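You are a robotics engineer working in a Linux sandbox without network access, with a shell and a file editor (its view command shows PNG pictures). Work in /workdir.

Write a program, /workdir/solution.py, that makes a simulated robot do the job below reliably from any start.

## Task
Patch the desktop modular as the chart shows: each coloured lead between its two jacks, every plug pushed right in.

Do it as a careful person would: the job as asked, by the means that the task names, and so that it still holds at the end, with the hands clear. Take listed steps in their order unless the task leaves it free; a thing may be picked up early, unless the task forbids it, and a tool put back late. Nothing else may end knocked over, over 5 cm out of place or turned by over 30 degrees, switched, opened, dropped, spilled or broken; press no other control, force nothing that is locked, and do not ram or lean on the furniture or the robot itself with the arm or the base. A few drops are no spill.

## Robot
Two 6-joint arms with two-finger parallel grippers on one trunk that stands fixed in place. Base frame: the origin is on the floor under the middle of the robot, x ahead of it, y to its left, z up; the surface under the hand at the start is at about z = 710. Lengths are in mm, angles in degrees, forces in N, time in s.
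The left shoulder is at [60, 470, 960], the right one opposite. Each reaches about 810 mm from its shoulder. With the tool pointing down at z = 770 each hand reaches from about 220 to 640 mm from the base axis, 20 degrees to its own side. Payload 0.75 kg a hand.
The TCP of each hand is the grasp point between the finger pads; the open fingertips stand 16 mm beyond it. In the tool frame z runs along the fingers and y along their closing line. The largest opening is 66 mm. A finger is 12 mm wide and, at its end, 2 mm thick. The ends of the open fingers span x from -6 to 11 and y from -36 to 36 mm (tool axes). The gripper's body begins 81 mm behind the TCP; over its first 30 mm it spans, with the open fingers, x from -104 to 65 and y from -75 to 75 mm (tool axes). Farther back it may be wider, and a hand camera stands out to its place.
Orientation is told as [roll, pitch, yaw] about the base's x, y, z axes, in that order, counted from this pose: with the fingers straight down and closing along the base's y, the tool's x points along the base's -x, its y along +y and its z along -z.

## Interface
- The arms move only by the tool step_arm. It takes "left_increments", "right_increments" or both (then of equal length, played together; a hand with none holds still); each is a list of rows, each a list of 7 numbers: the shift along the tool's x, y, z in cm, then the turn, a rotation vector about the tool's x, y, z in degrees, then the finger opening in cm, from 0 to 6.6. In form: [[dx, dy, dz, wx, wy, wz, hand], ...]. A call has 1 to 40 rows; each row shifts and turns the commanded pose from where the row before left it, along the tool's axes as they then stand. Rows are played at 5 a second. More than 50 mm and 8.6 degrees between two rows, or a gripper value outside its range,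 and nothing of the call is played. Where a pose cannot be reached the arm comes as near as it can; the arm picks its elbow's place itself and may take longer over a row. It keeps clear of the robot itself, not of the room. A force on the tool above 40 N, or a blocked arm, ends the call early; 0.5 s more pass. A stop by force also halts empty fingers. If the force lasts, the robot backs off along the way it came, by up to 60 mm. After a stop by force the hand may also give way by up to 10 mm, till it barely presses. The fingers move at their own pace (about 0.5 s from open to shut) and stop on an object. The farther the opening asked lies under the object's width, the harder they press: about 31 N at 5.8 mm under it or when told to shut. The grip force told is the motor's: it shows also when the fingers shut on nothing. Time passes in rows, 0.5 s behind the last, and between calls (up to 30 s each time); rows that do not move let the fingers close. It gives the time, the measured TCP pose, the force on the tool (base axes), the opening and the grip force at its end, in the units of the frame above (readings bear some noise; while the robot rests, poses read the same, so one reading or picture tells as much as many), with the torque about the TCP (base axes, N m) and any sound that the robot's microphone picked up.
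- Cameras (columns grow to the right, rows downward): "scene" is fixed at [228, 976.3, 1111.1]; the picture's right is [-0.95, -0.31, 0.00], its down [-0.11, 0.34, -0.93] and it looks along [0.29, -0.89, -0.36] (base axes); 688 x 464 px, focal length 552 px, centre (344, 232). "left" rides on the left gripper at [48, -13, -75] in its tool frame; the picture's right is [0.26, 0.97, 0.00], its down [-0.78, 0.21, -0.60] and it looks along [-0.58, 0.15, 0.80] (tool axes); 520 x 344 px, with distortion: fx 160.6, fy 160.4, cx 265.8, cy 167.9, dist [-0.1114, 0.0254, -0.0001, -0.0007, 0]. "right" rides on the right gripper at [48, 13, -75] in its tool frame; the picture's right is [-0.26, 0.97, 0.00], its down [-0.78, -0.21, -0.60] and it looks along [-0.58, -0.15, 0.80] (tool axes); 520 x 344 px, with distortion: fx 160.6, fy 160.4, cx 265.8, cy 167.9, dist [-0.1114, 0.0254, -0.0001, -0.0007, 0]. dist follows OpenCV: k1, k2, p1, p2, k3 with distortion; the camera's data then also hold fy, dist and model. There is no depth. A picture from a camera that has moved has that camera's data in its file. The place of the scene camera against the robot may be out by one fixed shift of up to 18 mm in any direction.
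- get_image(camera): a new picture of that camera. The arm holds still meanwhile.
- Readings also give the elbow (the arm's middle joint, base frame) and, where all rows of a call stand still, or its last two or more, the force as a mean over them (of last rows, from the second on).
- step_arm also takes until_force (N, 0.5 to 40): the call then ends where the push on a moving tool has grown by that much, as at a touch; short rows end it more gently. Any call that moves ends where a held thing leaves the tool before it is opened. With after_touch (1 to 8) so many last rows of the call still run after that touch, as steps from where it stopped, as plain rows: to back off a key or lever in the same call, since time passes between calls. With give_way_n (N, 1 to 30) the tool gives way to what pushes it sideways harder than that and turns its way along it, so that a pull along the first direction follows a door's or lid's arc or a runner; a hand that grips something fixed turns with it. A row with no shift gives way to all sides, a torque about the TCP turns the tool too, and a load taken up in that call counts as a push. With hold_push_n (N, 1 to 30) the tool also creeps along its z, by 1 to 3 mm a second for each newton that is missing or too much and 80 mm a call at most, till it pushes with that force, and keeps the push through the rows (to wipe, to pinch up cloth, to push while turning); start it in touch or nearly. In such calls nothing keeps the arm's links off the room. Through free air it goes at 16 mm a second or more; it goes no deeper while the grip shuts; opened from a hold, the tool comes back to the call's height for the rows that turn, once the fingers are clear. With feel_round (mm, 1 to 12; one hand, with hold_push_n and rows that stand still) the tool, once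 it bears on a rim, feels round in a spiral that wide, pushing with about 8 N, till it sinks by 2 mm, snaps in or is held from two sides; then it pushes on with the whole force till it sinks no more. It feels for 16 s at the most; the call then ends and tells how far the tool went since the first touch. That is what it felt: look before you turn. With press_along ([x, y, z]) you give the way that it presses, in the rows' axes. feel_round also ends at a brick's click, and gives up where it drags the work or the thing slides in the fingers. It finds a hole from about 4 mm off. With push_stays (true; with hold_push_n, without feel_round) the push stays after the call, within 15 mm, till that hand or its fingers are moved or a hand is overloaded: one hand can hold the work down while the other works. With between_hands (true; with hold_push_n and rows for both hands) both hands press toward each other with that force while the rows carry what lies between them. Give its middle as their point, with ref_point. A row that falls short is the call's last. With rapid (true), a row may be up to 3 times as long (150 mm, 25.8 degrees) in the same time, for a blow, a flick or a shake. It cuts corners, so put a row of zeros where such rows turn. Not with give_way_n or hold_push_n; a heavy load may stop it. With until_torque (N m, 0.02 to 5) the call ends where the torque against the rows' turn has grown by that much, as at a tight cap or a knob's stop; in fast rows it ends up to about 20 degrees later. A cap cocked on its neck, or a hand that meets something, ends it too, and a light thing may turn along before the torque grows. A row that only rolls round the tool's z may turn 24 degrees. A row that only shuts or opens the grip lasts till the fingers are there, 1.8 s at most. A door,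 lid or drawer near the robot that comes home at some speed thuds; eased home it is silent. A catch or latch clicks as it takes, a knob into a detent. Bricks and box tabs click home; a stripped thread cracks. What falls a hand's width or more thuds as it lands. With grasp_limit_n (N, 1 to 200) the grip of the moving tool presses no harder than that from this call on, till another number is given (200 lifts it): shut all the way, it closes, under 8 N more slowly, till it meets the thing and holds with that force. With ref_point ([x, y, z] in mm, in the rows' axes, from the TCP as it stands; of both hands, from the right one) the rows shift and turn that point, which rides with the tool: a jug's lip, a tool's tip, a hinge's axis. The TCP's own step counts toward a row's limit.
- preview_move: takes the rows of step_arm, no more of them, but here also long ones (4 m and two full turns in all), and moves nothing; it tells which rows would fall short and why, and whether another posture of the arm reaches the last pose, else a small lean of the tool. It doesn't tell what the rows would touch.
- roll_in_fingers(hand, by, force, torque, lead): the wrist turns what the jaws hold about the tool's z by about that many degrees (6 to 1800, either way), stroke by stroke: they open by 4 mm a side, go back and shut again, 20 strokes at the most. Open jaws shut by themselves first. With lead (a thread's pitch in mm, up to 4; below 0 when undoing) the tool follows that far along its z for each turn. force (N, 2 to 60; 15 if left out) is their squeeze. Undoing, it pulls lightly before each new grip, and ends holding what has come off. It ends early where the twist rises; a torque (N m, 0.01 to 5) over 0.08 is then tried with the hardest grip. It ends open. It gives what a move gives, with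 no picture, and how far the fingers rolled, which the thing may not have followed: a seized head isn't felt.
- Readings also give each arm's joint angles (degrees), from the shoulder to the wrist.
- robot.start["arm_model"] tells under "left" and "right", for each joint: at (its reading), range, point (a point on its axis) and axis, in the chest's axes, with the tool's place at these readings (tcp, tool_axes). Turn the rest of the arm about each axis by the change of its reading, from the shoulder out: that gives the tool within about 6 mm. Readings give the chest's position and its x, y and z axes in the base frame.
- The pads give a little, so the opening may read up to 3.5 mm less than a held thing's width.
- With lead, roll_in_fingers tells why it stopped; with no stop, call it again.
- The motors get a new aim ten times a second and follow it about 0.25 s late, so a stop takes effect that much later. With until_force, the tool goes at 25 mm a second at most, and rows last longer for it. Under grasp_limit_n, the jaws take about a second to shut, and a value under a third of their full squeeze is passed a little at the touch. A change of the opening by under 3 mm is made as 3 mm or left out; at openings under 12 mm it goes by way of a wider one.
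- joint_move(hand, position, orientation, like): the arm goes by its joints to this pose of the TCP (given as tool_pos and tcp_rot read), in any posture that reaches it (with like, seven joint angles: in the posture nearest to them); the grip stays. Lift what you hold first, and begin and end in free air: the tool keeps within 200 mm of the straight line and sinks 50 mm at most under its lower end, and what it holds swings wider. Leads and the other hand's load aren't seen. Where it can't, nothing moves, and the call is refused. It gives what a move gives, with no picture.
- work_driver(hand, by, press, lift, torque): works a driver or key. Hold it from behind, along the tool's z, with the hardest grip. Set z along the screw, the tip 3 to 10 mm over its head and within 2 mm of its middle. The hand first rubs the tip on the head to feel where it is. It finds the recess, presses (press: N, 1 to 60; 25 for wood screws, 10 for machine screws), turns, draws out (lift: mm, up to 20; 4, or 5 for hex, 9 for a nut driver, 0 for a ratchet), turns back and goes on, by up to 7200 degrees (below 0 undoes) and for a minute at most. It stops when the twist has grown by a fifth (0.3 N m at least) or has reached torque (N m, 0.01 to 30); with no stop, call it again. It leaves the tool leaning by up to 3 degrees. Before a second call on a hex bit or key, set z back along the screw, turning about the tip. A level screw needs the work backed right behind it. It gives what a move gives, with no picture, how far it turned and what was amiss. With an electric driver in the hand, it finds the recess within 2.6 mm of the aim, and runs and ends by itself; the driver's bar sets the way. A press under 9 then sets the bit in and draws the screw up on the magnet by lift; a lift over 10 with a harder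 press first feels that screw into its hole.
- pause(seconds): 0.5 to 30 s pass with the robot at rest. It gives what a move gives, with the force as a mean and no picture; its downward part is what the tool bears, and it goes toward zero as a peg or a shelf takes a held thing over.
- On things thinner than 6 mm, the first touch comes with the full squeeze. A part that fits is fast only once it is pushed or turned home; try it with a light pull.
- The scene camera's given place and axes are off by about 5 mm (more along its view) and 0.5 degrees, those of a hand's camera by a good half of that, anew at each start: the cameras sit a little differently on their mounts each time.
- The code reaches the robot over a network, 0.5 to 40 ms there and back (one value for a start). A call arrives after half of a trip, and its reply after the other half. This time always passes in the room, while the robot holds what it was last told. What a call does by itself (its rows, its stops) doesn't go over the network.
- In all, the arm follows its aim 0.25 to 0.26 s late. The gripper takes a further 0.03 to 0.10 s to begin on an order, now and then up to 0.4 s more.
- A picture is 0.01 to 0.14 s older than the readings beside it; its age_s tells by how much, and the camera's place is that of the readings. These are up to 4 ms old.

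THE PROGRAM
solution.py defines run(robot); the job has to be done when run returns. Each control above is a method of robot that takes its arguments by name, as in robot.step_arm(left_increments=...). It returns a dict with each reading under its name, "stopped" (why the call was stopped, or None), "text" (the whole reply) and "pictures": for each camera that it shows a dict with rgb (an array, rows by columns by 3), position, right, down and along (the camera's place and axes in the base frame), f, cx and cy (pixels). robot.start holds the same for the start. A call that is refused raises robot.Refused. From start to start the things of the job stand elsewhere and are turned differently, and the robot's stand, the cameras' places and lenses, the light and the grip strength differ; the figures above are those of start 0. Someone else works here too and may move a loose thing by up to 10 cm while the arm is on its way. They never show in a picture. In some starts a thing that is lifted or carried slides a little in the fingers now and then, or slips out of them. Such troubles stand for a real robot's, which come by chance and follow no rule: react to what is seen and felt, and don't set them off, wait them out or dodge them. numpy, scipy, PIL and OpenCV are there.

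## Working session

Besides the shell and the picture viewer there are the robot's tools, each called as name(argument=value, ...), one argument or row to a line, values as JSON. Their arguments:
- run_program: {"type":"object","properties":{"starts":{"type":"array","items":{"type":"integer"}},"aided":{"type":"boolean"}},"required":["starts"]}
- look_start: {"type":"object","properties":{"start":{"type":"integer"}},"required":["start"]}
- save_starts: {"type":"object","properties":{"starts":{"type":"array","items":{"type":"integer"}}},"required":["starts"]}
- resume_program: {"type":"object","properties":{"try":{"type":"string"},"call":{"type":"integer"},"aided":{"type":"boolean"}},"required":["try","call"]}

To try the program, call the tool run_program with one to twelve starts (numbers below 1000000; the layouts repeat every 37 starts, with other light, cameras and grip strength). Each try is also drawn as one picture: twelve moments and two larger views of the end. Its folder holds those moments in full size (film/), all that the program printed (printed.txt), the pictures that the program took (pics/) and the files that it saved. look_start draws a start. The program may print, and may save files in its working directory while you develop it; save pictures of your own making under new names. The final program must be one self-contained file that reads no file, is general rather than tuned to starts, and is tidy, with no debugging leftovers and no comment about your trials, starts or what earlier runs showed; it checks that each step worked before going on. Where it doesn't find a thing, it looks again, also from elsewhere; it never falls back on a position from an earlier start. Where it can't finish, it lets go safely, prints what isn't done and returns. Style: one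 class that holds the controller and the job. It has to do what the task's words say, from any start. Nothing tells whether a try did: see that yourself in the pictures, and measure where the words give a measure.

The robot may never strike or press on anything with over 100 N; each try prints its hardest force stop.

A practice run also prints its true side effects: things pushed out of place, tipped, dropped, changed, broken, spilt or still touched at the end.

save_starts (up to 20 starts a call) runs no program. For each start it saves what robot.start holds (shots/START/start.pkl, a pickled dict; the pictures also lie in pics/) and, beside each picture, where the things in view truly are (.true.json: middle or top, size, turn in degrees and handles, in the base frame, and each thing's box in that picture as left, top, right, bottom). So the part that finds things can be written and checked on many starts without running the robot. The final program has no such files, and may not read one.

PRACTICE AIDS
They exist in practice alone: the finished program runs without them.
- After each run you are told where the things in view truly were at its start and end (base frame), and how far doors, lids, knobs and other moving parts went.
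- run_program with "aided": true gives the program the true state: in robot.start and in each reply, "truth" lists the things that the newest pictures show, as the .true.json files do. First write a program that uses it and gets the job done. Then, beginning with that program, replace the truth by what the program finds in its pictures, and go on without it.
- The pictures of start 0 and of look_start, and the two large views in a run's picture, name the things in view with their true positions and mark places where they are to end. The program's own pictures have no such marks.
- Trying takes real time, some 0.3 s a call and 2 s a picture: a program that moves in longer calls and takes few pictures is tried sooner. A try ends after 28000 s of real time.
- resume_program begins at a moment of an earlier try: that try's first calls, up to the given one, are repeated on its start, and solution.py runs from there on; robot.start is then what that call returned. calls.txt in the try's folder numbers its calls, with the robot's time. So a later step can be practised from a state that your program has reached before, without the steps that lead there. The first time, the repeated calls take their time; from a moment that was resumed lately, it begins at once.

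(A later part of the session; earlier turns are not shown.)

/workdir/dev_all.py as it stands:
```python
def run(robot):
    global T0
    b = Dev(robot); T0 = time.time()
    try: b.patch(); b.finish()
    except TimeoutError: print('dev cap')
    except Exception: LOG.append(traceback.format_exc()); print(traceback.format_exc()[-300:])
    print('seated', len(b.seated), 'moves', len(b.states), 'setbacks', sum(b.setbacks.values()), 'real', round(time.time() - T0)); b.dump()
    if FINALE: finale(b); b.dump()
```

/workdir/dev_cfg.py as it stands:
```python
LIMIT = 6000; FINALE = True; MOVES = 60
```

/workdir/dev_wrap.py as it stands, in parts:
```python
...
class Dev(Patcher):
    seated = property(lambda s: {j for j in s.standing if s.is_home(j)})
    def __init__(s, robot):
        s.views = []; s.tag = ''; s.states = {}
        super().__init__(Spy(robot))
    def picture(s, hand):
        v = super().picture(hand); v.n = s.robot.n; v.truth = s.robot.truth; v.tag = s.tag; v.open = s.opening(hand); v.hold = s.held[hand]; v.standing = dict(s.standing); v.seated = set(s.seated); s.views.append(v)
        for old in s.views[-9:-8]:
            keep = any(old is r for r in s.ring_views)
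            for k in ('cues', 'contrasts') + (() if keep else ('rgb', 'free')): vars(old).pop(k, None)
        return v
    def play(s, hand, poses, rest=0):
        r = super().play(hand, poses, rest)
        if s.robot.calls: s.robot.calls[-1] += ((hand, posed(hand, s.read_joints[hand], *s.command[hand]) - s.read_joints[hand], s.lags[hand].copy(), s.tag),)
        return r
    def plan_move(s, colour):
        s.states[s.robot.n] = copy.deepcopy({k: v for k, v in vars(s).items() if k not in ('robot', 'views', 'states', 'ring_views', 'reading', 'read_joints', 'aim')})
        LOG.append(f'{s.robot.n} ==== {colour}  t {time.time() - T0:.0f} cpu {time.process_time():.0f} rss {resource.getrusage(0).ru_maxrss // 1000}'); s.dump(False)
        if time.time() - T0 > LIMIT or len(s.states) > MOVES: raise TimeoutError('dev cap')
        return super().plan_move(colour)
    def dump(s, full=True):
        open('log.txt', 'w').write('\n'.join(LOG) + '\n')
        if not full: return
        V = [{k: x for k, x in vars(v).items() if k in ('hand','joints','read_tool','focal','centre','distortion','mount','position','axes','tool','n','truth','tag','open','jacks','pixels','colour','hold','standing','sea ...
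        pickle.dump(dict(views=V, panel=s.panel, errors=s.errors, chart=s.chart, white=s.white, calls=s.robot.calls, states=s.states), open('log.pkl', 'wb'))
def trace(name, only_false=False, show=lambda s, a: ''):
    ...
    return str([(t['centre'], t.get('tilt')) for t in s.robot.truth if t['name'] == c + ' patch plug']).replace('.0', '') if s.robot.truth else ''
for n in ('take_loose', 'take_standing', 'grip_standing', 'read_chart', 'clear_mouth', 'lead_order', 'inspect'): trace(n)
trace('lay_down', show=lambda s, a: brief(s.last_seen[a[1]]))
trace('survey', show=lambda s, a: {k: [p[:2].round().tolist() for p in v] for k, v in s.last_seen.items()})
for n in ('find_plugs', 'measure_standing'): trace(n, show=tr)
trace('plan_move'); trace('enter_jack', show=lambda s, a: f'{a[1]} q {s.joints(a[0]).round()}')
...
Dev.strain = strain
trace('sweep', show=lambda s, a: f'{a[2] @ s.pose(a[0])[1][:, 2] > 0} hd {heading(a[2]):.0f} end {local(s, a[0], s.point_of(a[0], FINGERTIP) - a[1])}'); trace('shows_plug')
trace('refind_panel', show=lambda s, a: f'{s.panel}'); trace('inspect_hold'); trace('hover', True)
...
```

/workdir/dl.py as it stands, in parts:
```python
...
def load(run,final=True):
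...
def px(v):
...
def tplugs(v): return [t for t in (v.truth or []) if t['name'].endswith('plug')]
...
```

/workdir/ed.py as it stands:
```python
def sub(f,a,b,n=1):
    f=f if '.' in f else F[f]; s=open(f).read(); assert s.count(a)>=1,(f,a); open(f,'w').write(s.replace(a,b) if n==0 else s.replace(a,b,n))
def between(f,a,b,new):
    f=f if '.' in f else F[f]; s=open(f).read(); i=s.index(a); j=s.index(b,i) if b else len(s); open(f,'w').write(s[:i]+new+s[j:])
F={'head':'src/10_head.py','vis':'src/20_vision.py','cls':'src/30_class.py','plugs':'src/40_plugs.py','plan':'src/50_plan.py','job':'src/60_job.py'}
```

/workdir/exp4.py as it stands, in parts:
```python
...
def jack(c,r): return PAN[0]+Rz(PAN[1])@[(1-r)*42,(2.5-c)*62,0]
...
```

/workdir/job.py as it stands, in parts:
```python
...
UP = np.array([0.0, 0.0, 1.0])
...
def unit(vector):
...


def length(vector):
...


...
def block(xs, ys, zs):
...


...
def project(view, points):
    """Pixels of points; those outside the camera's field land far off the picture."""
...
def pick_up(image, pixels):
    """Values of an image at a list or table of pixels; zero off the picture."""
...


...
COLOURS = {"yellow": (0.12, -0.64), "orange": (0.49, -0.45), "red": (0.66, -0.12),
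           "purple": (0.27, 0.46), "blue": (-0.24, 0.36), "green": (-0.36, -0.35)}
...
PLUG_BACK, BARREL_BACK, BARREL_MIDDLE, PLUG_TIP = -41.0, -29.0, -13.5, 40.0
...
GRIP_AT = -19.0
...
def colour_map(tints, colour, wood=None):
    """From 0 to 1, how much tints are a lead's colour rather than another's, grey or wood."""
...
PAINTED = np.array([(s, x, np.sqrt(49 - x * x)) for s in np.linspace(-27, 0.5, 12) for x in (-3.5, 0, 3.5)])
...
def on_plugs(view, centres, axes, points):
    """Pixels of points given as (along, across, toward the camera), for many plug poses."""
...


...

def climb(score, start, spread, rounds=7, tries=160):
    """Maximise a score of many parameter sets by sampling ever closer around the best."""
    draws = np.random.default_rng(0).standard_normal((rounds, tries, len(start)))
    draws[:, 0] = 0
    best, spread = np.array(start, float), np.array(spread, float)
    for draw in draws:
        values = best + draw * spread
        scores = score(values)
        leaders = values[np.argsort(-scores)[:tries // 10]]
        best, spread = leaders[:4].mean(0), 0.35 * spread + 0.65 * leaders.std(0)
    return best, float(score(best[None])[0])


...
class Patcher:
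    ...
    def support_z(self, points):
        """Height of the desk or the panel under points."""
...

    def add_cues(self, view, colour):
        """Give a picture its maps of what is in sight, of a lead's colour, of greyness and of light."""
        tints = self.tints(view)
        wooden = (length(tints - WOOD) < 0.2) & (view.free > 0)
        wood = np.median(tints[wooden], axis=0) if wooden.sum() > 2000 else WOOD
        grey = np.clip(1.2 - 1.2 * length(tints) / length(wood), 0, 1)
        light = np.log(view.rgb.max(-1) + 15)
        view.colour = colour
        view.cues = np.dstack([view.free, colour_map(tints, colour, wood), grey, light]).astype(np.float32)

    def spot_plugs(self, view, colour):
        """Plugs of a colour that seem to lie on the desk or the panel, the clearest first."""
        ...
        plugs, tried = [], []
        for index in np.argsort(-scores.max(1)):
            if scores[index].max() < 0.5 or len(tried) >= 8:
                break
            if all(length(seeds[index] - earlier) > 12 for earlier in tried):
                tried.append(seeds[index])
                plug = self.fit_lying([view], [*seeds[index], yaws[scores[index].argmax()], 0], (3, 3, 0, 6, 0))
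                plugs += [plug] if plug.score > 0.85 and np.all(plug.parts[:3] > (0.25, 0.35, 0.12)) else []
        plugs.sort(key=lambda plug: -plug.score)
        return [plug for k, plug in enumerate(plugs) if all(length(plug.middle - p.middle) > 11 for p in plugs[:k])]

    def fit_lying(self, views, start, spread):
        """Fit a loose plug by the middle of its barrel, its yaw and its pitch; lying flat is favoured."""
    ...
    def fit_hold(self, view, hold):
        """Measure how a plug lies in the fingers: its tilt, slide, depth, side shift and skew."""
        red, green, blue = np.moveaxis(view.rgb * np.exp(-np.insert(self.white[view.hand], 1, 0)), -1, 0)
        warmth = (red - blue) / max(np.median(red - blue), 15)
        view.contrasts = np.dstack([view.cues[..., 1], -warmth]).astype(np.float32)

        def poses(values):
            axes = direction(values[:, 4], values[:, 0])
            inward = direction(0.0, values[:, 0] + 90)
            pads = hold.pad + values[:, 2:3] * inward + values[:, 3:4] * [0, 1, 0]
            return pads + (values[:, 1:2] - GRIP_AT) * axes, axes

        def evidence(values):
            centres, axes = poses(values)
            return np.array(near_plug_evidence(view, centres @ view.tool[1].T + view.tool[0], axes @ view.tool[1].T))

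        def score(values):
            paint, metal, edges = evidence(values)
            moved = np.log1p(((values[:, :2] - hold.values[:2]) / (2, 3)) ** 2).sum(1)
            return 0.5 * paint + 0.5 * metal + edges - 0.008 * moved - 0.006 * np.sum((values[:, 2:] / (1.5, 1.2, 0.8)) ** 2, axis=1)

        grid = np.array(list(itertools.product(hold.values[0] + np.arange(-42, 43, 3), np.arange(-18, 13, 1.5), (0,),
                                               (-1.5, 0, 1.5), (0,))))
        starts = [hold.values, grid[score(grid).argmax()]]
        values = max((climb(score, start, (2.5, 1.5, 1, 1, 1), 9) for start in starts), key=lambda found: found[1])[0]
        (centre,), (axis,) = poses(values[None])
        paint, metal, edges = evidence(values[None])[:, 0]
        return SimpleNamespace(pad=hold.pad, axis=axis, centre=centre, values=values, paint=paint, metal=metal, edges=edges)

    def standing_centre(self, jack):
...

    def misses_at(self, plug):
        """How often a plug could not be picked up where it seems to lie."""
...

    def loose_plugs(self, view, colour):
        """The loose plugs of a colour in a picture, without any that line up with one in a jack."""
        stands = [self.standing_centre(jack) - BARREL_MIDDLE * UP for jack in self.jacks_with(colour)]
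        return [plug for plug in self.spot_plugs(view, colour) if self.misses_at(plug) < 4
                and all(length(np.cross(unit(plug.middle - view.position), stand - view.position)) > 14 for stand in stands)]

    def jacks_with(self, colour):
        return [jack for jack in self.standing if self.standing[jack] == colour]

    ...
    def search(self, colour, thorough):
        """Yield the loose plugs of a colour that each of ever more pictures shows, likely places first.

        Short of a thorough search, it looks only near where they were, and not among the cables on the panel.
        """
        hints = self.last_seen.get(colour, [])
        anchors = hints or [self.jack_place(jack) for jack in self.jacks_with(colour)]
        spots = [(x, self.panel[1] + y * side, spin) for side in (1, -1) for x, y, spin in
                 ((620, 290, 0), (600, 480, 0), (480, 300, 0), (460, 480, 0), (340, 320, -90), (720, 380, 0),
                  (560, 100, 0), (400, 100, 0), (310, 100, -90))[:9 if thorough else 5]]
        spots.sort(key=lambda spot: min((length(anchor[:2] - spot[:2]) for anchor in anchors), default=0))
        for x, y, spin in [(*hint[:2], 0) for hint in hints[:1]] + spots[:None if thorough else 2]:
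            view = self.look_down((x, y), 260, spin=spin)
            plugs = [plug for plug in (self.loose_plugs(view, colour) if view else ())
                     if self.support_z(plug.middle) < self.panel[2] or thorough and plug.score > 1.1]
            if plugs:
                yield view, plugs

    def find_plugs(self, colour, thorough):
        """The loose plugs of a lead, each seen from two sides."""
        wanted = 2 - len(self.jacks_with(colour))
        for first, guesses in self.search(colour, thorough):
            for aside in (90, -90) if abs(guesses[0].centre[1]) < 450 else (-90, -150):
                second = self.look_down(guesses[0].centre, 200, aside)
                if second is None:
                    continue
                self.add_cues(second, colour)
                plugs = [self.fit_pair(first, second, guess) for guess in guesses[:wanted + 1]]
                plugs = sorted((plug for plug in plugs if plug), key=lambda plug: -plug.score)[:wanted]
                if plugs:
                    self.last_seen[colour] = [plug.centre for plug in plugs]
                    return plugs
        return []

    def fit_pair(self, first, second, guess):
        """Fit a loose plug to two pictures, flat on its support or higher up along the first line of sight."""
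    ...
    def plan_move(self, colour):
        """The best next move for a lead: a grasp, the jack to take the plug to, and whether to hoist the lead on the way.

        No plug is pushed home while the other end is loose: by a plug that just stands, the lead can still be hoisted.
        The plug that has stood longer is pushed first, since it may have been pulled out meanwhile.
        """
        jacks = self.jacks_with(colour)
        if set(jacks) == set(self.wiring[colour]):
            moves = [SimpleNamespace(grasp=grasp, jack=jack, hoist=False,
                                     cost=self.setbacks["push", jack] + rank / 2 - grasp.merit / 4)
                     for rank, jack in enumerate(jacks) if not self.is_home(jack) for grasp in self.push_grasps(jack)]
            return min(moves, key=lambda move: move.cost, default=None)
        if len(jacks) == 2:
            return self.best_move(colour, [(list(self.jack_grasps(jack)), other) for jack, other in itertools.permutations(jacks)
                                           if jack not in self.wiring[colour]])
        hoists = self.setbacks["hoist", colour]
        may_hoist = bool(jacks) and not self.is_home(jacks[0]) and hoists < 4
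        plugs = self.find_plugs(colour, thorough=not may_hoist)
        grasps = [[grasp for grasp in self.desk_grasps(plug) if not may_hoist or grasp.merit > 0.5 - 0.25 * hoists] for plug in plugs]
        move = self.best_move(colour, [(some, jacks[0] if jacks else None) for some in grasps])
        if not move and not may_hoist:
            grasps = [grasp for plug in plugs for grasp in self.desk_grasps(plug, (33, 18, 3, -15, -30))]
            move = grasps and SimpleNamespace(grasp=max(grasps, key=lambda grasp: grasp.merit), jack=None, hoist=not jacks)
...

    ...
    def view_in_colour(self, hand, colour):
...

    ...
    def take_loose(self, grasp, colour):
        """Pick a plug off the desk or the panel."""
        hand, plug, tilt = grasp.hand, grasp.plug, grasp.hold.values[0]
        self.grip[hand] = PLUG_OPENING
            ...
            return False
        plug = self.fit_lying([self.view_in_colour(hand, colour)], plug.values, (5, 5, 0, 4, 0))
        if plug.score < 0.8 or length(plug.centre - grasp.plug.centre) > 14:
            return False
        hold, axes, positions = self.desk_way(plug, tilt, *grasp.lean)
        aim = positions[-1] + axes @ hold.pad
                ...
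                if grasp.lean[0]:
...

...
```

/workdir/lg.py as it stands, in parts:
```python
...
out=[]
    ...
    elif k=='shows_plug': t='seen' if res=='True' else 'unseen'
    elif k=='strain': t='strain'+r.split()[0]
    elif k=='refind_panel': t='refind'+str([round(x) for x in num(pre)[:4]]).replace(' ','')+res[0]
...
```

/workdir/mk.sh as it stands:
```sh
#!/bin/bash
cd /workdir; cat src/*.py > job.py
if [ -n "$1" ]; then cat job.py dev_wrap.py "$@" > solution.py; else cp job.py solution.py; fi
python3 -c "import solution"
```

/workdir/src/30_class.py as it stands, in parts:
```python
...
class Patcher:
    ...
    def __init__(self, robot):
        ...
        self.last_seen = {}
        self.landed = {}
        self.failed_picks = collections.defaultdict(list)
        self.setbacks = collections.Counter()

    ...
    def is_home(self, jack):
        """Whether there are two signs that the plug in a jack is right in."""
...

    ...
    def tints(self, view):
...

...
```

```bash
cd /workdir && cat > e14b.py <<'E'
from ed import *
sub('plugs','''        view.colour = colour
''','''        view.colour, view.tints, view.wood = colour, tints.astype(np.float32), wood
''')
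sub('plugs','''        plugs.sort(key=lambda plug: -plug.score)
        return [plug for k, plug in enumerate(plugs) if all(length(plug.middle - p.middle) > 11 for p in plugs[:k])]
''','''        return distinct([plug for plug in plugs if has_colour(view, plug.centre, plug.axis)])
''')
sub('plugs','''        paint, metal, edges = evidence(values[None])[:, 0]
''','''        paint, metal, edges = evidence(values[None])[:, 0]
        paint *= has_colour(view, view.tool[0] + view.tool[1] @ centre, view.tool[1] @ axis)
''')
between('plugs','    def loose_plugs(','    def jacks_with(','''    def loose_plugs(self, view, colour, on_panel=False):
        """The loose plugs of a colour in a picture, without any that line up with one in a jack.

        Among the cables on the panel only clear ones count, and only if asked for.
        """
        stands = [self.standing_centre(jack) - BARREL_MIDDLE * UP for jack in self.jacks_with(colour)]
        return [plug for plug in self.spot_plugs(view, colour) if self.misses_at(plug) < 4
                and (self.support_z(plug.middle) < self.panel[2] or on_panel and plug.score > 1.1)
                and all(length(np.cross(unit(plug.middle - view.position), stand - view.position)) > 14 for stand in stands)]

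    def shows_cable_at(self, view, plug):
        """Whether a picture shows another lead where the fingers would close on a loose plug."""
        spots = block(np.arange(-8, 9, 2) + GRIP_AT, range(-14, 15), (-4,)) @ [plug.axis, unit(np.cross(UP, plug.axis)), UP]
        pixels = project(view, plug.centre + spots)
        return any(np.mean((colour_map(pick_up(view.tints, pixels), colour, view.wood) > 0.45) * pick_up(view.free, pixels)) > 0.09
                   for colour, places in self.last_seen.items()
                   if colour != plug.colour and any(length(place - plug.centre) < 350 for place in places))

''')
sub('plugs','''            plugs = [plug for plug in (self.loose_plugs(view, colour) if view else ())
                     if self.support_z(plug.middle) < self.panel[2] or thorough and plug.score > 1.1]
''','''            plugs = view and self.loose_plugs(view, colour, thorough)
''')
sub('plugs','''                self.add_cues(second, colour)
                plugs = [self.fit_pair(first, second, guess) for guess in guesses[:wanted + 1]]
                plugs = sorted((plug for plug in plugs if plug), key=lambda plug: -plug.score)[:wanted]
''','''                plugs = [self.fit_pair(second, first, guess) for guess in self.loose_plugs(second, colour, thorough)[:wanted]]
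                plugs += [self.fit_pair(first, second, guess) for guess in guesses[:wanted + 1]]
                plugs = distinct([plug for plug in plugs if plug and has_colour(second, plug.centre, plug.axis)])[:wanted]
''')
sub('vis','''def climb(''','''def has_colour(view, centre, axis):
    """Whether a barrel in a picture has the colour that is looked for, rather than another lead's."""
    pixels = on_plugs(view, centre[None], axis[None], PAINTED)[0]
    paints = {colour: colour_map(pick_up(view.tints, pixels), colour) @ pick_up(view.free, pixels) for colour in COLOURS}
    return 0.85 * paints.pop(view.colour) > max(paints.values())


def distinct(plugs):
    """Loose plugs, the clearest first, without any that are there twice."""
    plugs = sorted(plugs, key=lambda plug: -plug.score)
    return [plug for k, plug in enumerate(plugs) if all(length(plug.middle - other.middle) > 11 for other in plugs[:k])]


def climb(''')
sub('job','''        plug = self.fit_lying([self.view_in_colour(hand, colour)], plug.values, (5, 5, 0, 4, 0))
        if plug.score < 0.8 or length(plug.centre - grasp.plug.centre) > 14:
            return False
''','''        view = self.view_in_colour(hand, colour)
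        plug = self.fit_lying([view], plug.values, (5, 5, 0, 4, 0))
        if plug.score < 0.8 or length(plug.centre - grasp.plug.centre) > 14 or not has_colour(view, plug.centre, plug.axis):
            return False
        if self.may_hoist(colour, 2) and self.shows_cable_at(view, plug):
            self.entangled.add(colour)
            return False
''')
sub('job','''"""Pick a plug off the desk or the panel."""''','''"""Pick a plug off the desk or the panel. One that lies on another cable is left, while it can still be hoisted away."""''')
sub('plan','''    def plan_move(''','''    def may_hoist(self, colour, times):
        """Whether a lead can be hoisted by a plug that stands in a jack, and has been so less than some times."""
        return self.setbacks["hoist", colour] < times and any(not self.is_home(jack) for jack in self.jacks_with(colour))

    def plan_move(''')
sub('plan','''        hoists = self.setbacks["hoist", colour]
        may_hoist = bool(jacks) and not self.is_home(jacks[0]) and hoists < 4
        plugs = self.find_plugs(colour, thorough=not may_hoist)
''','''        hoists, may_hoist = self.setbacks["hoist", colour], self.may_hoist(colour, 4)
        plugs = [] if colour in self.entangled else self.find_plugs(colour, thorough=not may_hoist)
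        self.entangled.discard(colour)
''')
sub('cls','''        self.landed = {}
''','''        self.landed = {}
        self.entangled = set()
''')
sub('dev_wrap.py',"for k in ('cues', 'contrasts')","for k in ('cues', 'contrasts', 'tints')")
sub('dev_wrap.py',"trace('shows_plug')","trace('shows_plug'); trace('shows_cable_at')")
sub('lg.py',"    elif k=='strain'","    elif k=='shows_cable_at': t='CABLE' if res=='True' else None\n    elif k=='strain'")
E
python3 e14b.py && ./mk.sh dev_cfg.py dev_all.py && cat > t_fp.py <<'E'
from dl import *
import glob,re,time
# replay find_plugs view pairs with the present code and compare with the truth
for run in sys.argv[1:]:
    b,V=load(run); S=b.log['states']; out=[]
    for i,v in enumerate(V[:-1]):
        if v.tag=='find_plugs' and V[i-1].tag=='find_plugs' and V[i+1].tag=='take_loose':
            st=S[max(k for k in S if k<=v.n)]; vars(b).update({k:st[k] for k in('standing','depths','failed_picks','last_seen','panel')}); c=v.colour
            first,second=px(V[i-1]),px(v); t0=time.time(); wanted=2-len(b.jacks_with(c))
            g=b.loose_plugs(first,c); A=[b.fit_pair(second,first,x) for x in b.loose_plugs(second,c)[:wanted]]; B=[b.fit_pair(first,second,x) for x in g[:wanted+1]]
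            T=[np.array(t['centre']) for u in(first,second,V[i+1]) for t in tplugs(u) if t['name'].startswith(c)]
            err=lambda p:round(min([length(p.centre-t) for t in T]+[99]))
            new=distinct([p for p in A+B if p and has_colour(second,p.centre,p.axis)])[:wanted]; old=distinct([p for p in B if p])[:wanted]
            e=[err(p) for p in old],[err(p) for p in new]
            if e[0]!=e[1] and max(e[0]+e[1])>6 or max(e[1]+[0])>9 or len(e[1])<len(e[0]): out.append(f'{v.n}{c[0]}{e[0]}>{e[1]}'.replace(' ',''))
            for u in(first,second):
                for k in('rgb','free','cues','tints'): vars(u).pop(k,None)
    print(run,*out)
E
(python3 t_fp.py 035_start168 035_start172 035_start176 035_start179 > a.txt & python3 t_fp.py 035_start181 035_start183 034_start126 034_start119 > b.txt; wait); cat a.txt b.txt
```

```text
035_start168 77y[13,13]>[13,13] 115y[12]>[12] 178y[41]>[15] 248r[99,99]>[99,99] 308r[99]>[99] 465b[13,15]>[13,15] 523b[12]>[12] 925o[13]>[15] 950o[13]>[13] 976o[13]>[13] 1003o[12]>[12] 1029o[12]>[12] 1055o[12]>[12] 1083o[12]>[12] 1113o[12]>[12] 1141o[12]>[12] 1152o[11]>[11] 1165o[12]>[12] 1177o[11]>[11] 1363o[]>[10] 1388o[13]>[13] 1436o[10]>[10] 1462o[]>[10] 1471o[10]>[10] 1500o[10]>[10] 1528o[10]>[10] 1554o[11]>[11] 1581o[10]>[10] 1606o[10]>[10] 1632o[10]>[10] 1662o[10]>[10] 1689o[10]>[10] 1718o[12]>[12] 1749o[11]>[11] 1778o[10]>[10] 1807o[10]>[10] 1840o[12]>[13] 1865o[12]>[12]
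035_start172 278r[99,99]>[99,99] 321r[99]>[99] 805o[9,9]>[10,9]
035_start176 196r[99,99]>[99,99] 238r[99]>[99] 722o[12]>[9,12]
035_start179 426y[11]>[11] 576r[99,99]>[99,99] 620r[99]>[99] 774b[11,10]>[11,10]
035_start181 275r[99,99]>[99,99] 326r[99]>[99] 792g[10,9]>[10,9]
035_start183 262r[99,99]>[99,99] 320r[99]>[99]
034_start126 311p[13,13]>[12,12] 360p[10]>[10] 375p[12]>[12] 403p[12]>[12] 601g[10,10]>[10,10] 686g[10]>[10] 1374r[99,99]>[99,99] 1423r[99]>[99] 1605r[9]>[17] 1724r[99]>[99]
034_start119 69p[15,15]>[15,15] 149p[16]>[16] 165p[18]>[18] 280y[13,12]>[13,12] 324y[16]>[16] 336y[14]>[14] 405g[14]>[14] 502g[17]>[17] 632b[19,19]>[19,19] 722b[14]>[14] 846r[99,99]>[99,99] 859r[99,99]>[99,99] 902r[99]>[99] 1228o[14,15]>[14,16] 1267o[12]>[12]
```

```bash
cd /workdir && echo "LIMIT = 7200; FINALE = True; MOVES = 60" > dev_cfg.py && ./mk.sh dev_cfg.py dev_all.py && python3 -m pyflakes job.py
```

```text
python3.13: No module named pyflakes
```

run_program(
  starts=[185,187,188,190,192,195,198,201,202,203,208,221],
  aided=true,
)

```text
start 185: the program ran to its end; ended at 1987 s after 1397 calls; force stops 0; side effects: none; picture: runs/036_start185/film.png
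truly, at the start (base frame, mm): blue patch lead middle [465.0, 554.0, 713.0]; blue patch plug middle [608.0, 512.0, 717.0], turned -114.0 degrees; blue patch plug middle [592.0, 476.0, 717.0], turned -114.0 degrees; orange patch lead middle [545.0, 336.0, 713.0]; orange patch plug middle [674.0, 366.0, 717.0], turned -63.0 degrees; orange patch plug middle [692.0, 330.0, 717.0], turned -63.0 degrees; yellow patch lead middle [448.0, 278.0, 713.0]; yellow patch plug middle [581.0, 308.0, 717.0], turned -66.0 degrees; yellow patch plug middle [597.0, 272.0, 717.0], turned -66.0 degrees; purple patch lead middle [426.0, -234.0, 713.0]; purple patch plug middle [567.0, -187.0, 717.0], turned -79.0 degrees; purple patch plug middle [575.0, -227.0, 717.0], turned -79.0 degrees; green patch lead middle [550.0, -201.0, 715.0]; green patch plug middle [697.0, -187.0, 717.0], turned -101.0 degrees; green patch plug middle [690.0, -227.0, 717.0], turned -101.0 degrees; red patch lead middle [461.0, -349.0, 713.0]
truly, at the end (base frame, mm): blue patch lead middle [336.0, 15.0, 766.0]; blue patch plug middle [354.0, 92.0, 754.0], turned 102.0 degrees; blue patch plug middle [393.0, 27.0, 755.0], turned 12.0 degrees; orange patch lead middle [403.0, -95.0, 791.0]; orange patch plug middle [351.0, 30.0, 754.0], turned 106.0 degrees; orange patch plug middle [429.0, -98.0, 754.0], turned 142.0 degrees; yellow patch lead middle [420.0, 108.0, 790.0]; yellow patch plug middle [441.0, 150.0, 754.0], turned 133.0 degrees; yellow patch plug middle [402.0, 213.0, 754.0], turned 73.0 degrees; purple patch lead middle [422.0, 0.0, 818.0]; purple patch plug middle [388.0, -96.0, 754.0], turned 65.0 degrees; purple patch plug middle [349.0, -32.0, 754.0], turned 124.0 degrees; green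 patch lead middle [405.0, 116.0, 797.0]; green patch plug middle [432.0, -36.0, 754.0], turned -171.0 degrees; green patch plug middle [360.0, 215.0, 754.0], turned 51.0 degrees; red patch lead middle [429.0, 69.0, 792.0]
All leads are patched.
seated 12 moves 33 setbacks 19.0 real 3732
TRUE OK 10 of 12

start 187: the program ran to its end; ended at 2254 s after 1551 calls; force stops 0; side effects: none; picture: runs/036_start187/film.png
truly, at the start (base frame, mm): blue patch lead middle [411.0, 411.0, 713.0]; blue patch plug middle [557.0, 439.0, 717.0], turned -87.0 degrees; blue patch plug middle [559.0, 399.0, 717.0], turned -87.0 degrees; orange patch lead middle [503.0, 234.0, 715.0]; orange patch plug middle [615.0, 321.0, 717.0], turned -67.0 degrees; orange patch plug middle [651.0, 284.0, 717.0], turned -64.0 degrees; yellow patch lead middle [519.0, 208.0, 716.0]; yellow patch plug middle [666.0, 216.0, 716.0], turned -93.0 degrees; yellow patch plug middle [665.0, 186.0, 716.0], turned -95.0 degrees; purple patch lead middle [433.0, -305.0, 713.0]; purple patch plug middle [580.0, -285.0, 717.0], turned -90.0 degrees; purple patch plug middle [580.0, -325.0, 717.0], turned -90.0 degrees; green patch lead middle [315.0, -422.0, 713.0]; green patch plug middle [454.0, -368.0, 717.0], turned -77.0 degrees; green patch plug middle [463.0, -407.0, 717.0], turned -76.0 degrees; red patch lead middle [498.0, -414.0, 713.0]
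truly, at the end (base frame, mm): blue patch lead middle [411.0, -27.0, 783.0]; blue patch plug middle [366.0, -28.0, 754.0], turned 112.0 degrees; blue patch plug middle [412.0, -87.0, 754.0], turned -142.0 degrees; orange patch lead middle [478.0, -121.0, 790.0]; orange patch plug middle [370.0, -90.0, 754.0], turned -71.0 degrees; orange patch plug middle [462.0, -208.0, 754.0], turned -4.0 degrees; yellow patch lead middle [438.0, 101.0, 776.0]; yellow patch plug middle [400.0, 99.0, 754.0], turned 54.0 degrees; yellow patch plug middle [446.0, 39.0, 754.0], turned 154.0 degrees; purple patch lead middle [393.0, -137.0, 783.0]; purple patch plug middle [374.0, -152.0, 754.0], turned -123.0 degrees; purple patch plug middle [420.0, -211.0, 754.0], turned 56.0 degrees; green patch lead middle [381.0, -39.0, 794.0]; green patch plug middle [458.0, -146.0, 754.0], turned 51.0 degrees; green patch plug middle [359.0, 96.0, 754.0], turned 58.0 degrees; red patch lead middle [449.0, 13.0, 795.0]
All leads are patched.
seated 12 moves 37 setbacks 24.5 real 4486
TRUE OK 10 of 12

start 188: the program ran to its end; ended at 2165 s after 1517 calls; force stops 0; side effects: none; picture: runs/036_start188/film.png
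truly, at the start (base frame, mm): blue patch lead middle [436.0, 470.0, 713.0]; blue patch plug middle [583.0, 484.0, 717.0], turned -92.0 degrees; blue patch plug middle [582.0, 444.0, 717.0], turned -92.0 degrees; orange patch lead middle [456.0, 325.0, 713.0]; orange patch plug middle [601.0, 357.0, 717.0], turned -85.0 degrees; orange patch plug middle [604.0, 317.0, 717.0], turned -85.0 degrees; yellow patch lead middle [407.0, 260.0, 713.0]; yellow patch plug middle [555.0, 271.0, 717.0], turned -94.0 degrees; yellow patch plug middle [552.0, 231.0, 717.0], turned -94.0 degrees; purple patch lead middle [415.0, -241.0, 713.0]; purple patch plug middle [564.0, -238.0, 717.0], turned -97.0 degrees; purple patch plug middle [559.0, -278.0, 717.0], turned -97.0 degrees; green patch lead middle [412.0, -330.0, 713.0]; green patch plug middle [560.0, -317.0, 717.0], turned -93.0 degrees; green patch plug middle [558.0, -356.0, 717.0], turned -93.0 degrees; red patch lead middle [404.0, -423.0, 713.0]
truly, at the end (base frame, mm): blue patch lead middle [444.0, 20.0, 779.0]; blue patch plug middle [413.0, 23.0, 754.0], turned 25.0 degrees; blue patch plug middle [460.0, -35.0, 754.0], turned -88.0 degrees; orange patch lead middle [517.0, -127.0, 788.0]; orange patch plug middle [510.0, -156.0, 754.0], turned -86.0 degrees; orange patch plug middle [418.0, -39.0, 754.0], turned -43.0 degrees; yellow patch lead middle [482.0, 71.0, 781.0]; yellow patch plug middle [447.0, 150.0, 754.0], turned 93.0 degrees; yellow patch plug middle [493.0, 91.0, 754.0], turned -99.0 degrees; purple patch lead middle [508.0, -81.0, 818.0]; purple patch plug middle [422.0, -100.0, 754.0], turned -156.0 degrees; purple patch plug middle [468.0, -159.0, 754.0], turned 83.0 degrees; green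 patch lead middle [438.0, 51.0, 801.0]; green patch plug middle [506.0, -94.0, 754.0], turned -142.0 degrees; green patch plug middle [405.0, 147.0, 754.0], turned 145.0 degrees; red patch lead middle [509.0, 71.0, 788.0]
All leads are patched.
seated 12 moves 36 setbacks 29.0 real 4084
TRUE OK 10 of 12

start 190: the program ran to its end; ended at 2652 s after 1863 calls; force stops 2, the hardest at 40 N; side effects: none; picture: runs/036_start190/film.png
truly, at the start (base frame, mm): blue patch lead middle [402.0, 458.0, 713.0]; blue patch plug middle [547.0, 428.0, 717.0], turned -110.0 degrees; blue patch plug middle [534.0, 390.0, 717.0], turned -110.0 degrees; orange patch lead middle [501.0, 283.0, 713.0]; orange patch plug middle [646.0, 314.0, 717.0], turned -86.0 degrees; orange patch plug middle [649.0, 274.0, 717.0], turned -86.0 degrees; yellow patch lead middle [501.0, 213.0, 713.0]; yellow patch plug middle [648.0, 231.0, 717.0], turned -91.0 degrees; yellow patch plug middle [648.0, 191.0, 717.0], turned -91.0 degrees; purple patch lead middle [466.0, -289.0, 713.0]; purple patch plug middle [615.0, -288.0, 717.0], turned -101.0 degrees; purple patch plug middle [607.0, -327.0, 717.0], turned -101.0 degrees; green patch lead middle [587.0, -366.0, 713.0]; green patch plug middle [732.0, -328.0, 717.0], turned -87.0 degrees; green patch plug middle [734.0, -368.0, 717.0], turned -87.0 degrees; red patch lead middle [561.0, -506.0, 713.0]
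truly, at the end (base frame, mm): blue patch lead middle [452.0, -57.0, 769.0]; blue patch plug middle [483.0, -82.0, 754.0], turned -133.0 degrees; blue patch plug middle [439.0, -21.0, 754.0], turned 5.0 degrees; orange patch lead middle [547.0, -114.0, 788.0]; orange patch plug middle [441.0, -83.0, 754.0], turned 162.0 degrees; orange patch plug middle [529.0, -204.0, 754.0], turned 91.0 degrees; yellow patch lead middle [441.0, 47.0, 770.0]; yellow patch plug middle [477.0, 104.0, 754.0], turned 125.0 degrees; yellow patch plug middle [521.0, 43.0, 754.0], turned -41.0 degrees; purple patch lead middle [465.0, -129.0, 797.0]; purple patch plug middle [443.0, -145.0, 754.0], turned -165.0 degrees; purple patch plug middle [487.0, -206.0, 754.0], turned 83.0 degrees; green patch lead middle [471.0, -7.0, 795.0]; green patch plug middle [527.0, -142.0, 754.0], turned -145.0 degrees; green patch plug middle [435.0, 103.0, 754.0], turned -179.0 degrees; red patch lead middle [495.0, -20.0, 775.0]
All leads are patched.
seated 12 moves 41 setbacks 43.0 real 5704
TRUE OK 10 of 12

start 192: the program ran to its end; ended at 1949 s after 1387 calls; force stops 3, the hardest at 40 N; side effects: none; picture: runs/036_start192/film.png
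truly, at the start (base frame, mm): blue patch lead middle [474.0, 471.0, 713.0]; blue patch plug middle [613.0, 523.0, 717.0], turned -77.0 degrees; blue patch plug middle [622.0, 484.0, 717.0], turned -77.0 degrees; orange patch lead middle [435.0, 403.0, 714.0]; orange patch plug middle [587.0, 421.0, 717.0], turned -92.0 degrees; orange patch plug middle [576.0, 390.0, 717.0], turned -82.0 degrees; yellow patch lead middle [398.0, 358.0, 714.0]; yellow patch plug middle [541.0, 334.0, 717.0], turned -111.0 degrees; yellow patch plug middle [536.0, 297.0, 717.0], turned -107.0 degrees; purple patch lead middle [421.0, -223.0, 713.0]; purple patch plug middle [565.0, -187.0, 717.0], turned -84.0 degrees; purple patch plug middle [569.0, -227.0, 717.0], turned -84.0 degrees; green patch lead middle [462.0, -311.0, 714.0]; green patch plug middle [605.0, -270.0, 717.0], turned -83.0 degrees; green patch plug middle [610.0, -309.0, 717.0], turned -82.0 degrees; red patch lead middle [493.0, -348.0, 714.0]
truly, at the end (base frame, mm): blue patch lead middle [500.0, 52.0, 798.0]; blue patch plug middle [454.0, 17.0, 754.0], turned 160.0 degrees; blue patch plug middle [420.0, 83.0, 754.0], turned 109.0 degrees; orange patch lead middle [481.0, -44.0, 786.0]; orange patch plug middle [482.0, -111.0, 754.0], turned -136.0 degrees; orange patch plug middle [413.0, 22.0, 754.0], turned 79.0 degrees; yellow patch lead middle [453.0, 128.0, 772.0]; yellow patch plug middle [476.0, 202.0, 754.0], turned 61.0 degrees; yellow patch plug middle [511.0, 135.0, 754.0], turned -11.0 degrees; purple patch lead middle [489.0, -31.0, 809.0]; purple patch plug middle [406.0, -40.0, 754.0], turned -163.0 degrees; purple patch plug middle [440.0, -106.0, 754.0], turned 91.0 degrees;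 green patch lead middle [431.0, 67.0, 793.0]; green patch plug middle [434.0, 206.0, 754.0], turned -1.0 degrees; green patch plug middle [489.0, -50.0, 754.0], turned 57.0 degrees; red patch lead middle [460.0, 95.0, 780.0]
All leads are patched.
seated 12 moves 29 setbacks 21.0 real 4178
TRUE OK 10 of 12

start 195: the program ran to its end; ended at 1660 s after 1183 calls; force stops 0; side effects: none; picture: runs/036_start195/film.png
truly, at the start (base frame, mm): blue patch lead middle [569.0, 433.0, 716.0]; blue patch plug middle [705.0, 403.0, 717.0], turned -95.0 degrees; blue patch plug middle [701.0, 363.0, 717.0], turned -95.0 degrees; orange patch lead middle [418.0, 359.0, 714.0]; orange patch plug middle [559.0, 409.0, 717.0], turned -77.0 degrees; orange patch plug middle [564.0, 375.0, 717.0], turned -77.0 degrees; yellow patch lead middle [422.0, 310.0, 714.0]; yellow patch plug middle [569.0, 324.0, 717.0], turned -90.0 degrees; yellow patch plug middle [568.0, 289.0, 717.0], turned -90.0 degrees; purple patch lead middle [416.0, -212.0, 713.0]; purple patch plug middle [563.0, -193.0, 717.0], turned -90.0 degrees; purple patch plug middle [563.0, -233.0, 717.0], turned -90.0 degrees; green patch lead middle [428.0, -291.0, 713.0]; green patch plug middle [575.0, -271.0, 717.0], turned -90.0 degrees; green patch plug middle [575.0, -311.0, 717.0], turned -90.0 degrees; red patch lead middle [319.0, -460.0, 713.0]
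truly, at the end (base frame, mm): blue patch lead middle [462.0, 52.0, 796.0]; blue patch plug middle [404.0, 22.0, 754.0], turned 166.0 degrees; blue patch plug middle [369.0, 89.0, 754.0], turned 114.0 degrees; orange patch lead middle [433.0, -10.0, 800.0]; orange patch plug middle [432.0, -105.0, 754.0], turned -120.0 degrees; orange patch plug middle [362.0, 27.0, 754.0], turned -73.0 degrees; yellow patch lead middle [510.0, 171.0, 787.0]; yellow patch plug middle [424.0, 207.0, 754.0], turned 111.0 degrees; yellow patch plug middle [459.0, 141.0, 754.0], turned 17.0 degrees; purple patch lead middle [391.0, 1.0, 809.0]; purple patch plug middle [355.0, -35.0, 754.0], turned -63.0 degrees; purple patch plug middle [391.0, -101.0, 754.0], turned 94.0 degrees; green patch lead middle [435.0, 80.0, 803.0]; green patch plug middle [382.0, 212.0, 754.0], turned 88.0 degrees; green patch plug middle [439.0, -44.0, 754.0], turned -55.0 degrees; red patch lead middle [419.0, 128.0, 786.0]
All leads are patched.
seated 12 moves 28 setbacks 10.0 real 3135
TRUE OK 10 of 12

start 198: the program ran to its end; ended at 2105 s after 1505 calls; force stops 0; side effects: none; picture: runs/036_start198/film.png
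truly, at the start (base frame, mm): blue patch lead middle [345.0, 421.0, 713.0]; blue patch plug middle [482.0, 478.0, 717.0], turned -75.0 degrees; blue patch plug middle [493.0, 439.0, 717.0], turned -75.0 degrees; orange patch lead middle [382.0, 346.0, 713.0]; orange patch plug middle [529.0, 367.0, 717.0], turned -89.0 degrees; orange patch plug middle [530.0, 327.0, 717.0], turned -89.0 degrees; yellow patch lead middle [447.0, 242.0, 713.0]; yellow patch plug middle [588.0, 281.0, 717.0], turned -78.0 degrees; yellow patch plug middle [597.0, 242.0, 717.0], turned -78.0 degrees; purple patch lead middle [375.0, -302.0, 713.0]; purple patch plug middle [506.0, -231.0, 717.0], turned -69.0 degrees; purple patch plug middle [520.0, -268.0, 717.0], turned -69.0 degrees; green patch lead middle [491.0, -302.0, 717.0]; green patch plug middle [640.0, -312.0, 717.0], turned -104.0 degrees; green patch plug middle [630.0, -350.0, 717.0], turned -104.0 degrees; red patch lead middle [278.0, -413.0, 713.0]
truly, at the end (base frame, mm): blue patch lead middle [351.0, 24.0, 770.0]; blue patch plug middle [378.0, -24.0, 754.0], turned 99.0 degrees; blue patch plug middle [334.0, 37.0, 754.0], turned -168.0 degrees; orange patch lead middle [416.0, -77.0, 789.0]; orange patch plug middle [336.0, -25.0, 754.0], turned 114.0 degrees; orange patch plug middle [423.0, -147.0, 754.0], turned -66.0 degrees; yellow patch lead middle [406.0, 162.0, 774.0]; yellow patch plug middle [373.0, 162.0, 754.0], turned 51.0 degrees; yellow patch plug middle [417.0, 101.0, 754.0], turned -50.0 degrees; purple patch lead middle [404.0, -49.0, 834.0]; purple patch plug middle [381.0, -148.0, 754.0], turned 95.0 degrees; purple patch plug middle [337.0, -87.0, 754.0], turned 129.0 degrees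; green patch lead middle [389.0, 54.0, 784.0]; green patch plug middle [331.0, 161.0, 754.0], turned 112.0 degrees; green patch plug middle [421.0, -85.0, 754.0], turned 50.0 degrees; red patch lead middle [350.0, 69.0, 794.0]
All leads are patched.
seated 12 moves 35 setbacks 21.5 real 4024
TRUE OK 10 of 12

start 201: the program ran to its end; ended at 1770 s after 1249 calls; force stops 0; side effects: none; picture: runs/036_start201/film.png
truly, at the start (base frame, mm): blue patch lead middle [330.0, 360.0, 715.0]; blue patch plug middle [440.0, 466.0, 717.0], turned -55.0 degrees; blue patch plug middle [461.0, 422.0, 717.0], turned -51.0 degrees; orange patch lead middle [385.0, 356.0, 716.0]; orange patch plug middle [534.0, 358.0, 717.0], turned -95.0 degrees; orange patch plug middle [529.0, 326.0, 716.0], turned -97.0 degrees; yellow patch lead middle [441.0, 278.0, 713.0]; yellow patch plug middle [589.0, 274.0, 717.0], turned -99.0 degrees; yellow patch plug middle [583.0, 234.0, 717.0], turned -99.0 degrees; purple patch lead middle [425.0, -250.0, 714.0]; purple patch plug middle [576.0, -238.0, 717.0], turned -91.0 degrees; purple patch plug middle [568.0, -275.0, 717.0], turned -97.0 degrees; green patch lead middle [541.0, -298.0, 714.0]; green patch plug middle [687.0, -282.0, 717.0], turned -91.0 degrees; green patch plug middle [686.0, -322.0, 717.0], turned -90.0 degrees; red patch lead middle [415.0, -328.0, 716.0]
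truly, at the end (base frame, mm): blue patch lead middle [410.0, 16.0, 782.0]; blue patch plug middle [367.0, 35.0, 754.0], turned 75.0 degrees; blue patch plug middle [407.0, -29.0, 754.0], turned -97.0 degrees; orange patch lead middle [464.0, -64.0, 799.0]; orange patch plug middle [365.0, -27.0, 754.0], turned 126.0 degrees; orange patch plug middle [444.0, -154.0, 754.0], turned -152.0 degrees; yellow patch lead middle [429.0, 123.0, 773.0]; yellow patch plug middle [414.0, 157.0, 754.0], turned 95.0 degrees; yellow patch plug middle [453.0, 93.0, 754.0], turned -6.0 degrees; purple patch lead middle [358.0, -59.0, 779.0]; purple patch plug middle [402.0, -153.0, 754.0], turned -145.0 degrees; purple patch plug middle [362.0, -89.0, 754.0], turned 16.0 degrees; green patch lead middle [386.0, 0.0, 779.0]; green patch plug middle [446.0, -92.0, 754.0], turned 74.0 degrees; green patch plug middle [372.0, 158.0, 754.0], turned 55.0 degrees; red patch lead middle [423.0, 60.0, 781.0]
All leads are patched.
seated 12 moves 33 setbacks 15.5 real 3457
TRUE OK 10 of 12

start 202: the program ran to its end; ended at 1735 s after 1233 calls; force stops 0; side effects: none; picture: runs/036_start202/film.png
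truly, at the start (base frame, mm): blue patch lead middle [309.0, 403.0, 713.0]; blue patch plug middle [462.0, 404.0, 717.0], turned -91.0 degrees; blue patch plug middle [445.0, 365.0, 717.0], turned -95.0 degrees; orange patch lead middle [388.0, 311.0, 713.0]; orange patch plug middle [534.0, 313.0, 717.0], turned -96.0 degrees; orange patch plug middle [535.0, 274.0, 717.0], turned -98.0 degrees; yellow patch lead middle [417.0, 221.0, 713.0]; yellow patch plug middle [565.0, 226.0, 717.0], turned -96.0 degrees; yellow patch plug middle [561.0, 186.0, 717.0], turned -96.0 degrees; purple patch lead middle [425.0, -277.0, 713.0]; purple patch plug middle [574.0, -274.0, 717.0], turned -97.0 degrees; purple patch plug middle [569.0, -314.0, 717.0], turned -97.0 degrees; green patch lead middle [381.0, -405.0, 713.0]; green patch plug middle [523.0, -364.0, 717.0], turned -82.0 degrees; green patch plug middle [529.0, -403.0, 717.0], turned -82.0 degrees; red patch lead middle [553.0, -409.0, 713.0]
truly, at the end (base frame, mm): blue patch lead middle [392.0, -69.0, 768.0]; blue patch plug middle [450.0, -74.0, 754.0], turned 88.0 degrees; blue patch plug middle [408.0, -12.0, 754.0], turned 96.0 degrees; orange patch lead middle [514.0, -124.0, 779.0]; orange patch plug middle [493.0, -198.0, 754.0], turned 70.0 degrees; orange patch plug middle [408.0, -74.0, 754.0], turned -38.0 degrees; yellow patch lead middle [463.0, 76.0, 774.0]; yellow patch plug middle [450.0, 112.0, 754.0], turned 98.0 degrees; yellow patch plug middle [492.0, 50.0, 754.0], turned -28.0 degrees; purple patch lead middle [411.0, -107.0, 794.0]; purple patch plug middle [409.0, -136.0, 754.0], turned -118.0 degrees; purple patch plug middle [451.0, -198.0, 754.0], turned 86.0 degrees;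 green patch lead middle [447.0, -40.0, 812.0]; green patch plug middle [407.0, 112.0, 756.0], turned 130.0 degrees; green patch plug middle [492.0, -136.0, 754.0], turned 49.0 degrees; red patch lead middle [464.0, -1.0, 792.0]
All leads are patched.
seated 12 moves 30 setbacks 13.0 real 3345
TRUE OK 9 of 12

start 203: the program ran to its end; ended at 3434 s after 2451 calls; force stops 4, the hardest at 40 N; side effects: none; picture: runs/036_start203/film.png
truly, at the start (base frame, mm): blue patch lead middle [344.0, 399.0, 713.0]; blue patch plug middle [489.0, 431.0, 717.0], turned -85.0 degrees; blue patch plug middle [493.0, 391.0, 717.0], turned -85.0 degrees; orange patch lead middle [409.0, 337.0, 713.0]; orange patch plug middle [562.0, 347.0, 717.0], turned -88.0 degrees; orange patch plug middle [548.0, 302.0, 717.0], turned -98.0 degrees; yellow patch lead middle [434.0, 252.0, 713.0]; yellow patch plug middle [580.0, 275.0, 717.0], turned -91.0 degrees; yellow patch plug middle [582.0, 235.0, 717.0], turned -90.0 degrees; purple patch lead middle [506.0, -230.0, 713.0]; purple patch plug middle [656.0, -237.0, 717.0], turned -106.0 degrees; purple patch plug middle [645.0, -276.0, 717.0], turned -106.0 degrees; green patch lead middle [397.0, -351.0, 713.0]; green patch plug middle [541.0, -314.0, 717.0], turned -84.0 degrees; green patch plug middle [545.0, -354.0, 717.0], turned -84.0 degrees; red patch lead middle [478.0, -416.0, 713.0]
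truly, at the end (base frame, mm): blue patch lead middle [439.0, -27.0, 810.0]; blue patch plug middle [369.0, 35.0, 754.0], turned -41.0 degrees; blue patch plug middle [411.0, -27.0, 754.0], turned -30.0 degrees; orange patch lead middle [462.0, -39.0, 816.0]; orange patch plug middle [452.0, -151.0, 754.0], turned -175.0 degrees; orange patch plug middle [369.0, -27.0, 754.0], turned -18.0 degrees; yellow patch lead middle [413.0, 127.0, 773.0]; yellow patch plug middle [413.0, 159.0, 754.0], turned 52.0 degrees; yellow patch plug middle [454.0, 97.0, 754.0], turned -54.0 degrees; purple patch lead middle [436.0, -52.0, 831.0]; purple patch plug middle [410.0, -151.0, 754.0], turned 90.0 degrees; purple patch plug middle [368.0, -89.0, 754.0], turned 107.0 degrees; green patch lead middle [377.0, 15.0, 788.0]; green patch plug middle [452.0, -89.0, 754.0], turned 159.0 degrees; green patch plug middle [371.0, 159.0, 754.0], turned 85.0 degrees; red patch lead middle [418.0, 75.0, 783.0]
All leads are patched.
seated 12 moves 54 setbacks 49.0 real 7002
TRUE OK 10 of 12

start 208: the program ran to its end; ended at 2135 s after 1501 calls; force stops 3, the hardest at 40 N; side effects: none; picture: runs/036_start208/film.png
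truly, at the start (base frame, mm): blue patch lead middle [391.0, 408.0, 713.0]; blue patch plug middle [537.0, 387.0, 717.0], turned -106.0 degrees; blue patch plug middle [526.0, 349.0, 717.0], turned -106.0 degrees; orange patch lead middle [478.0, 324.0, 713.0]; orange patch plug middle [626.0, 317.0, 717.0], turned -100.0 degrees; orange patch plug middle [619.0, 277.0, 717.0], turned -100.0 degrees; yellow patch lead middle [374.0, 188.0, 713.0]; yellow patch plug middle [517.0, 225.0, 717.0], turned -83.0 degrees; yellow patch plug middle [522.0, 185.0, 717.0], turned -83.0 degrees; purple patch lead middle [498.0, -273.0, 734.0]; purple patch plug middle [641.0, -273.0, 717.0], turned -96.0 degrees; purple patch plug middle [637.0, -314.0, 717.0], turned -96.0 degrees; green patch lead middle [383.0, -349.0, 713.0]; green patch plug middle [531.0, -355.0, 717.0], turned -100.0 degrees; green patch plug middle [524.0, -394.0, 717.0], turned -100.0 degrees; red patch lead middle [512.0, -450.0, 713.0]
truly, at the end (base frame, mm): blue patch lead middle [365.0, 0.0, 790.0]; blue patch plug middle [349.0, -38.0, 754.0], turned 72.0 degrees; blue patch plug middle [392.0, -99.0, 754.0], turned -40.0 degrees; orange patch lead middle [419.0, -152.0, 772.0]; orange patch plug middle [435.0, -223.0, 754.0], turned -152.0 degrees; orange patch plug middle [350.0, -100.0, 754.0], turned 109.0 degrees; yellow patch lead middle [393.0, 61.0, 769.0]; yellow patch plug middle [390.0, 87.0, 754.0], turned 95.0 degrees; yellow patch plug middle [432.0, 25.0, 754.0], turned -25.0 degrees; purple patch lead middle [352.0, -142.0, 782.0]; purple patch plug middle [350.0, -162.0, 754.0], turned 145.0 degrees; purple patch plug middle [393.0, -223.0, 754.0], turned 29.0 degrees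; green patch lead middle [394.0, -27.0, 804.0]; green patch plug middle [434.0, -160.0, 754.0], turned -116.0 degrees; green patch plug middle [347.0, 86.0, 754.0], turned 133.0 degrees; red patch lead middle [336.0, -49.0, 785.0]
All leads are patched.
seated 12 moves 34 setbacks 19.5 real 4648
TRUE OK 10 of 12

start 221: the program ran to its end; ended at 1715 s after 1202 calls; force stops 1, the hardest at 40 N; side effects: none; picture: runs/036_start221/film.png
truly, at the start (base frame, mm): blue patch lead middle [479.0, 507.0, 713.0]; blue patch plug middle [619.0, 457.0, 717.0], turned -117.0 degrees; blue patch plug middle [601.0, 421.0, 717.0], turned -117.0 degrees; orange patch lead middle [538.0, 320.0, 713.0]; orange patch plug middle [687.0, 314.0, 717.0], turned -100.0 degrees; orange patch plug middle [679.0, 274.0, 717.0], turned -100.0 degrees; yellow patch lead middle [428.0, 284.0, 713.0]; yellow patch plug middle [576.0, 284.0, 717.0], turned -98.0 degrees; yellow patch plug middle [571.0, 244.0, 717.0], turned -98.0 degrees; purple patch lead middle [433.0, -255.0, 713.0]; purple patch plug middle [580.0, -235.0, 717.0], turned -90.0 degrees; purple patch plug middle [580.0, -275.0, 717.0], turned -90.0 degrees; green patch lead middle [535.0, -314.0, 713.0]; green patch plug middle [683.0, -314.0, 717.0], turned -98.0 degrees; green patch plug middle [678.0, -353.0, 717.0], turned -98.0 degrees; red patch lead middle [336.0, -362.0, 713.0]
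truly, at the end (base frame, mm): blue patch lead middle [390.0, -40.0, 773.0]; blue patch plug middle [428.0, 36.0, 754.0], turned 151.0 degrees; blue patch plug middle [464.0, -29.0, 754.0], turned -75.0 degrees; orange patch lead middle [508.0, -70.0, 797.0]; orange patch plug middle [494.0, -157.0, 754.0], turned 159.0 degrees; orange patch plug middle [423.0, -25.0, 754.0], turned -16.0 degrees; yellow patch lead middle [494.0, 118.0, 774.0]; yellow patch plug middle [482.0, 156.0, 754.0], turned 56.0 degrees; yellow patch plug middle [518.0, 90.0, 754.0], turned -29.0 degrees; purple patch lead middle [438.0, -72.0, 800.0]; purple patch plug middle [417.0, -87.0, 754.0], turned -127.0 degrees; purple patch plug middle [453.0, -153.0, 754.0], turned 89.0 degrees; green patch lead middle [476.0, 57.0, 801.0]; green patch plug middle [440.0, 160.0, 754.0], turned 142.0 degrees; green patch plug middle [501.0, -95.0, 754.0], turned 123.0 degrees; red patch lead middle [458.0, 49.0, 808.0]
All leads are patched.
seated 12 moves 31 setbacks 12.5 real 3327
TRUE OK 10 of 12
```

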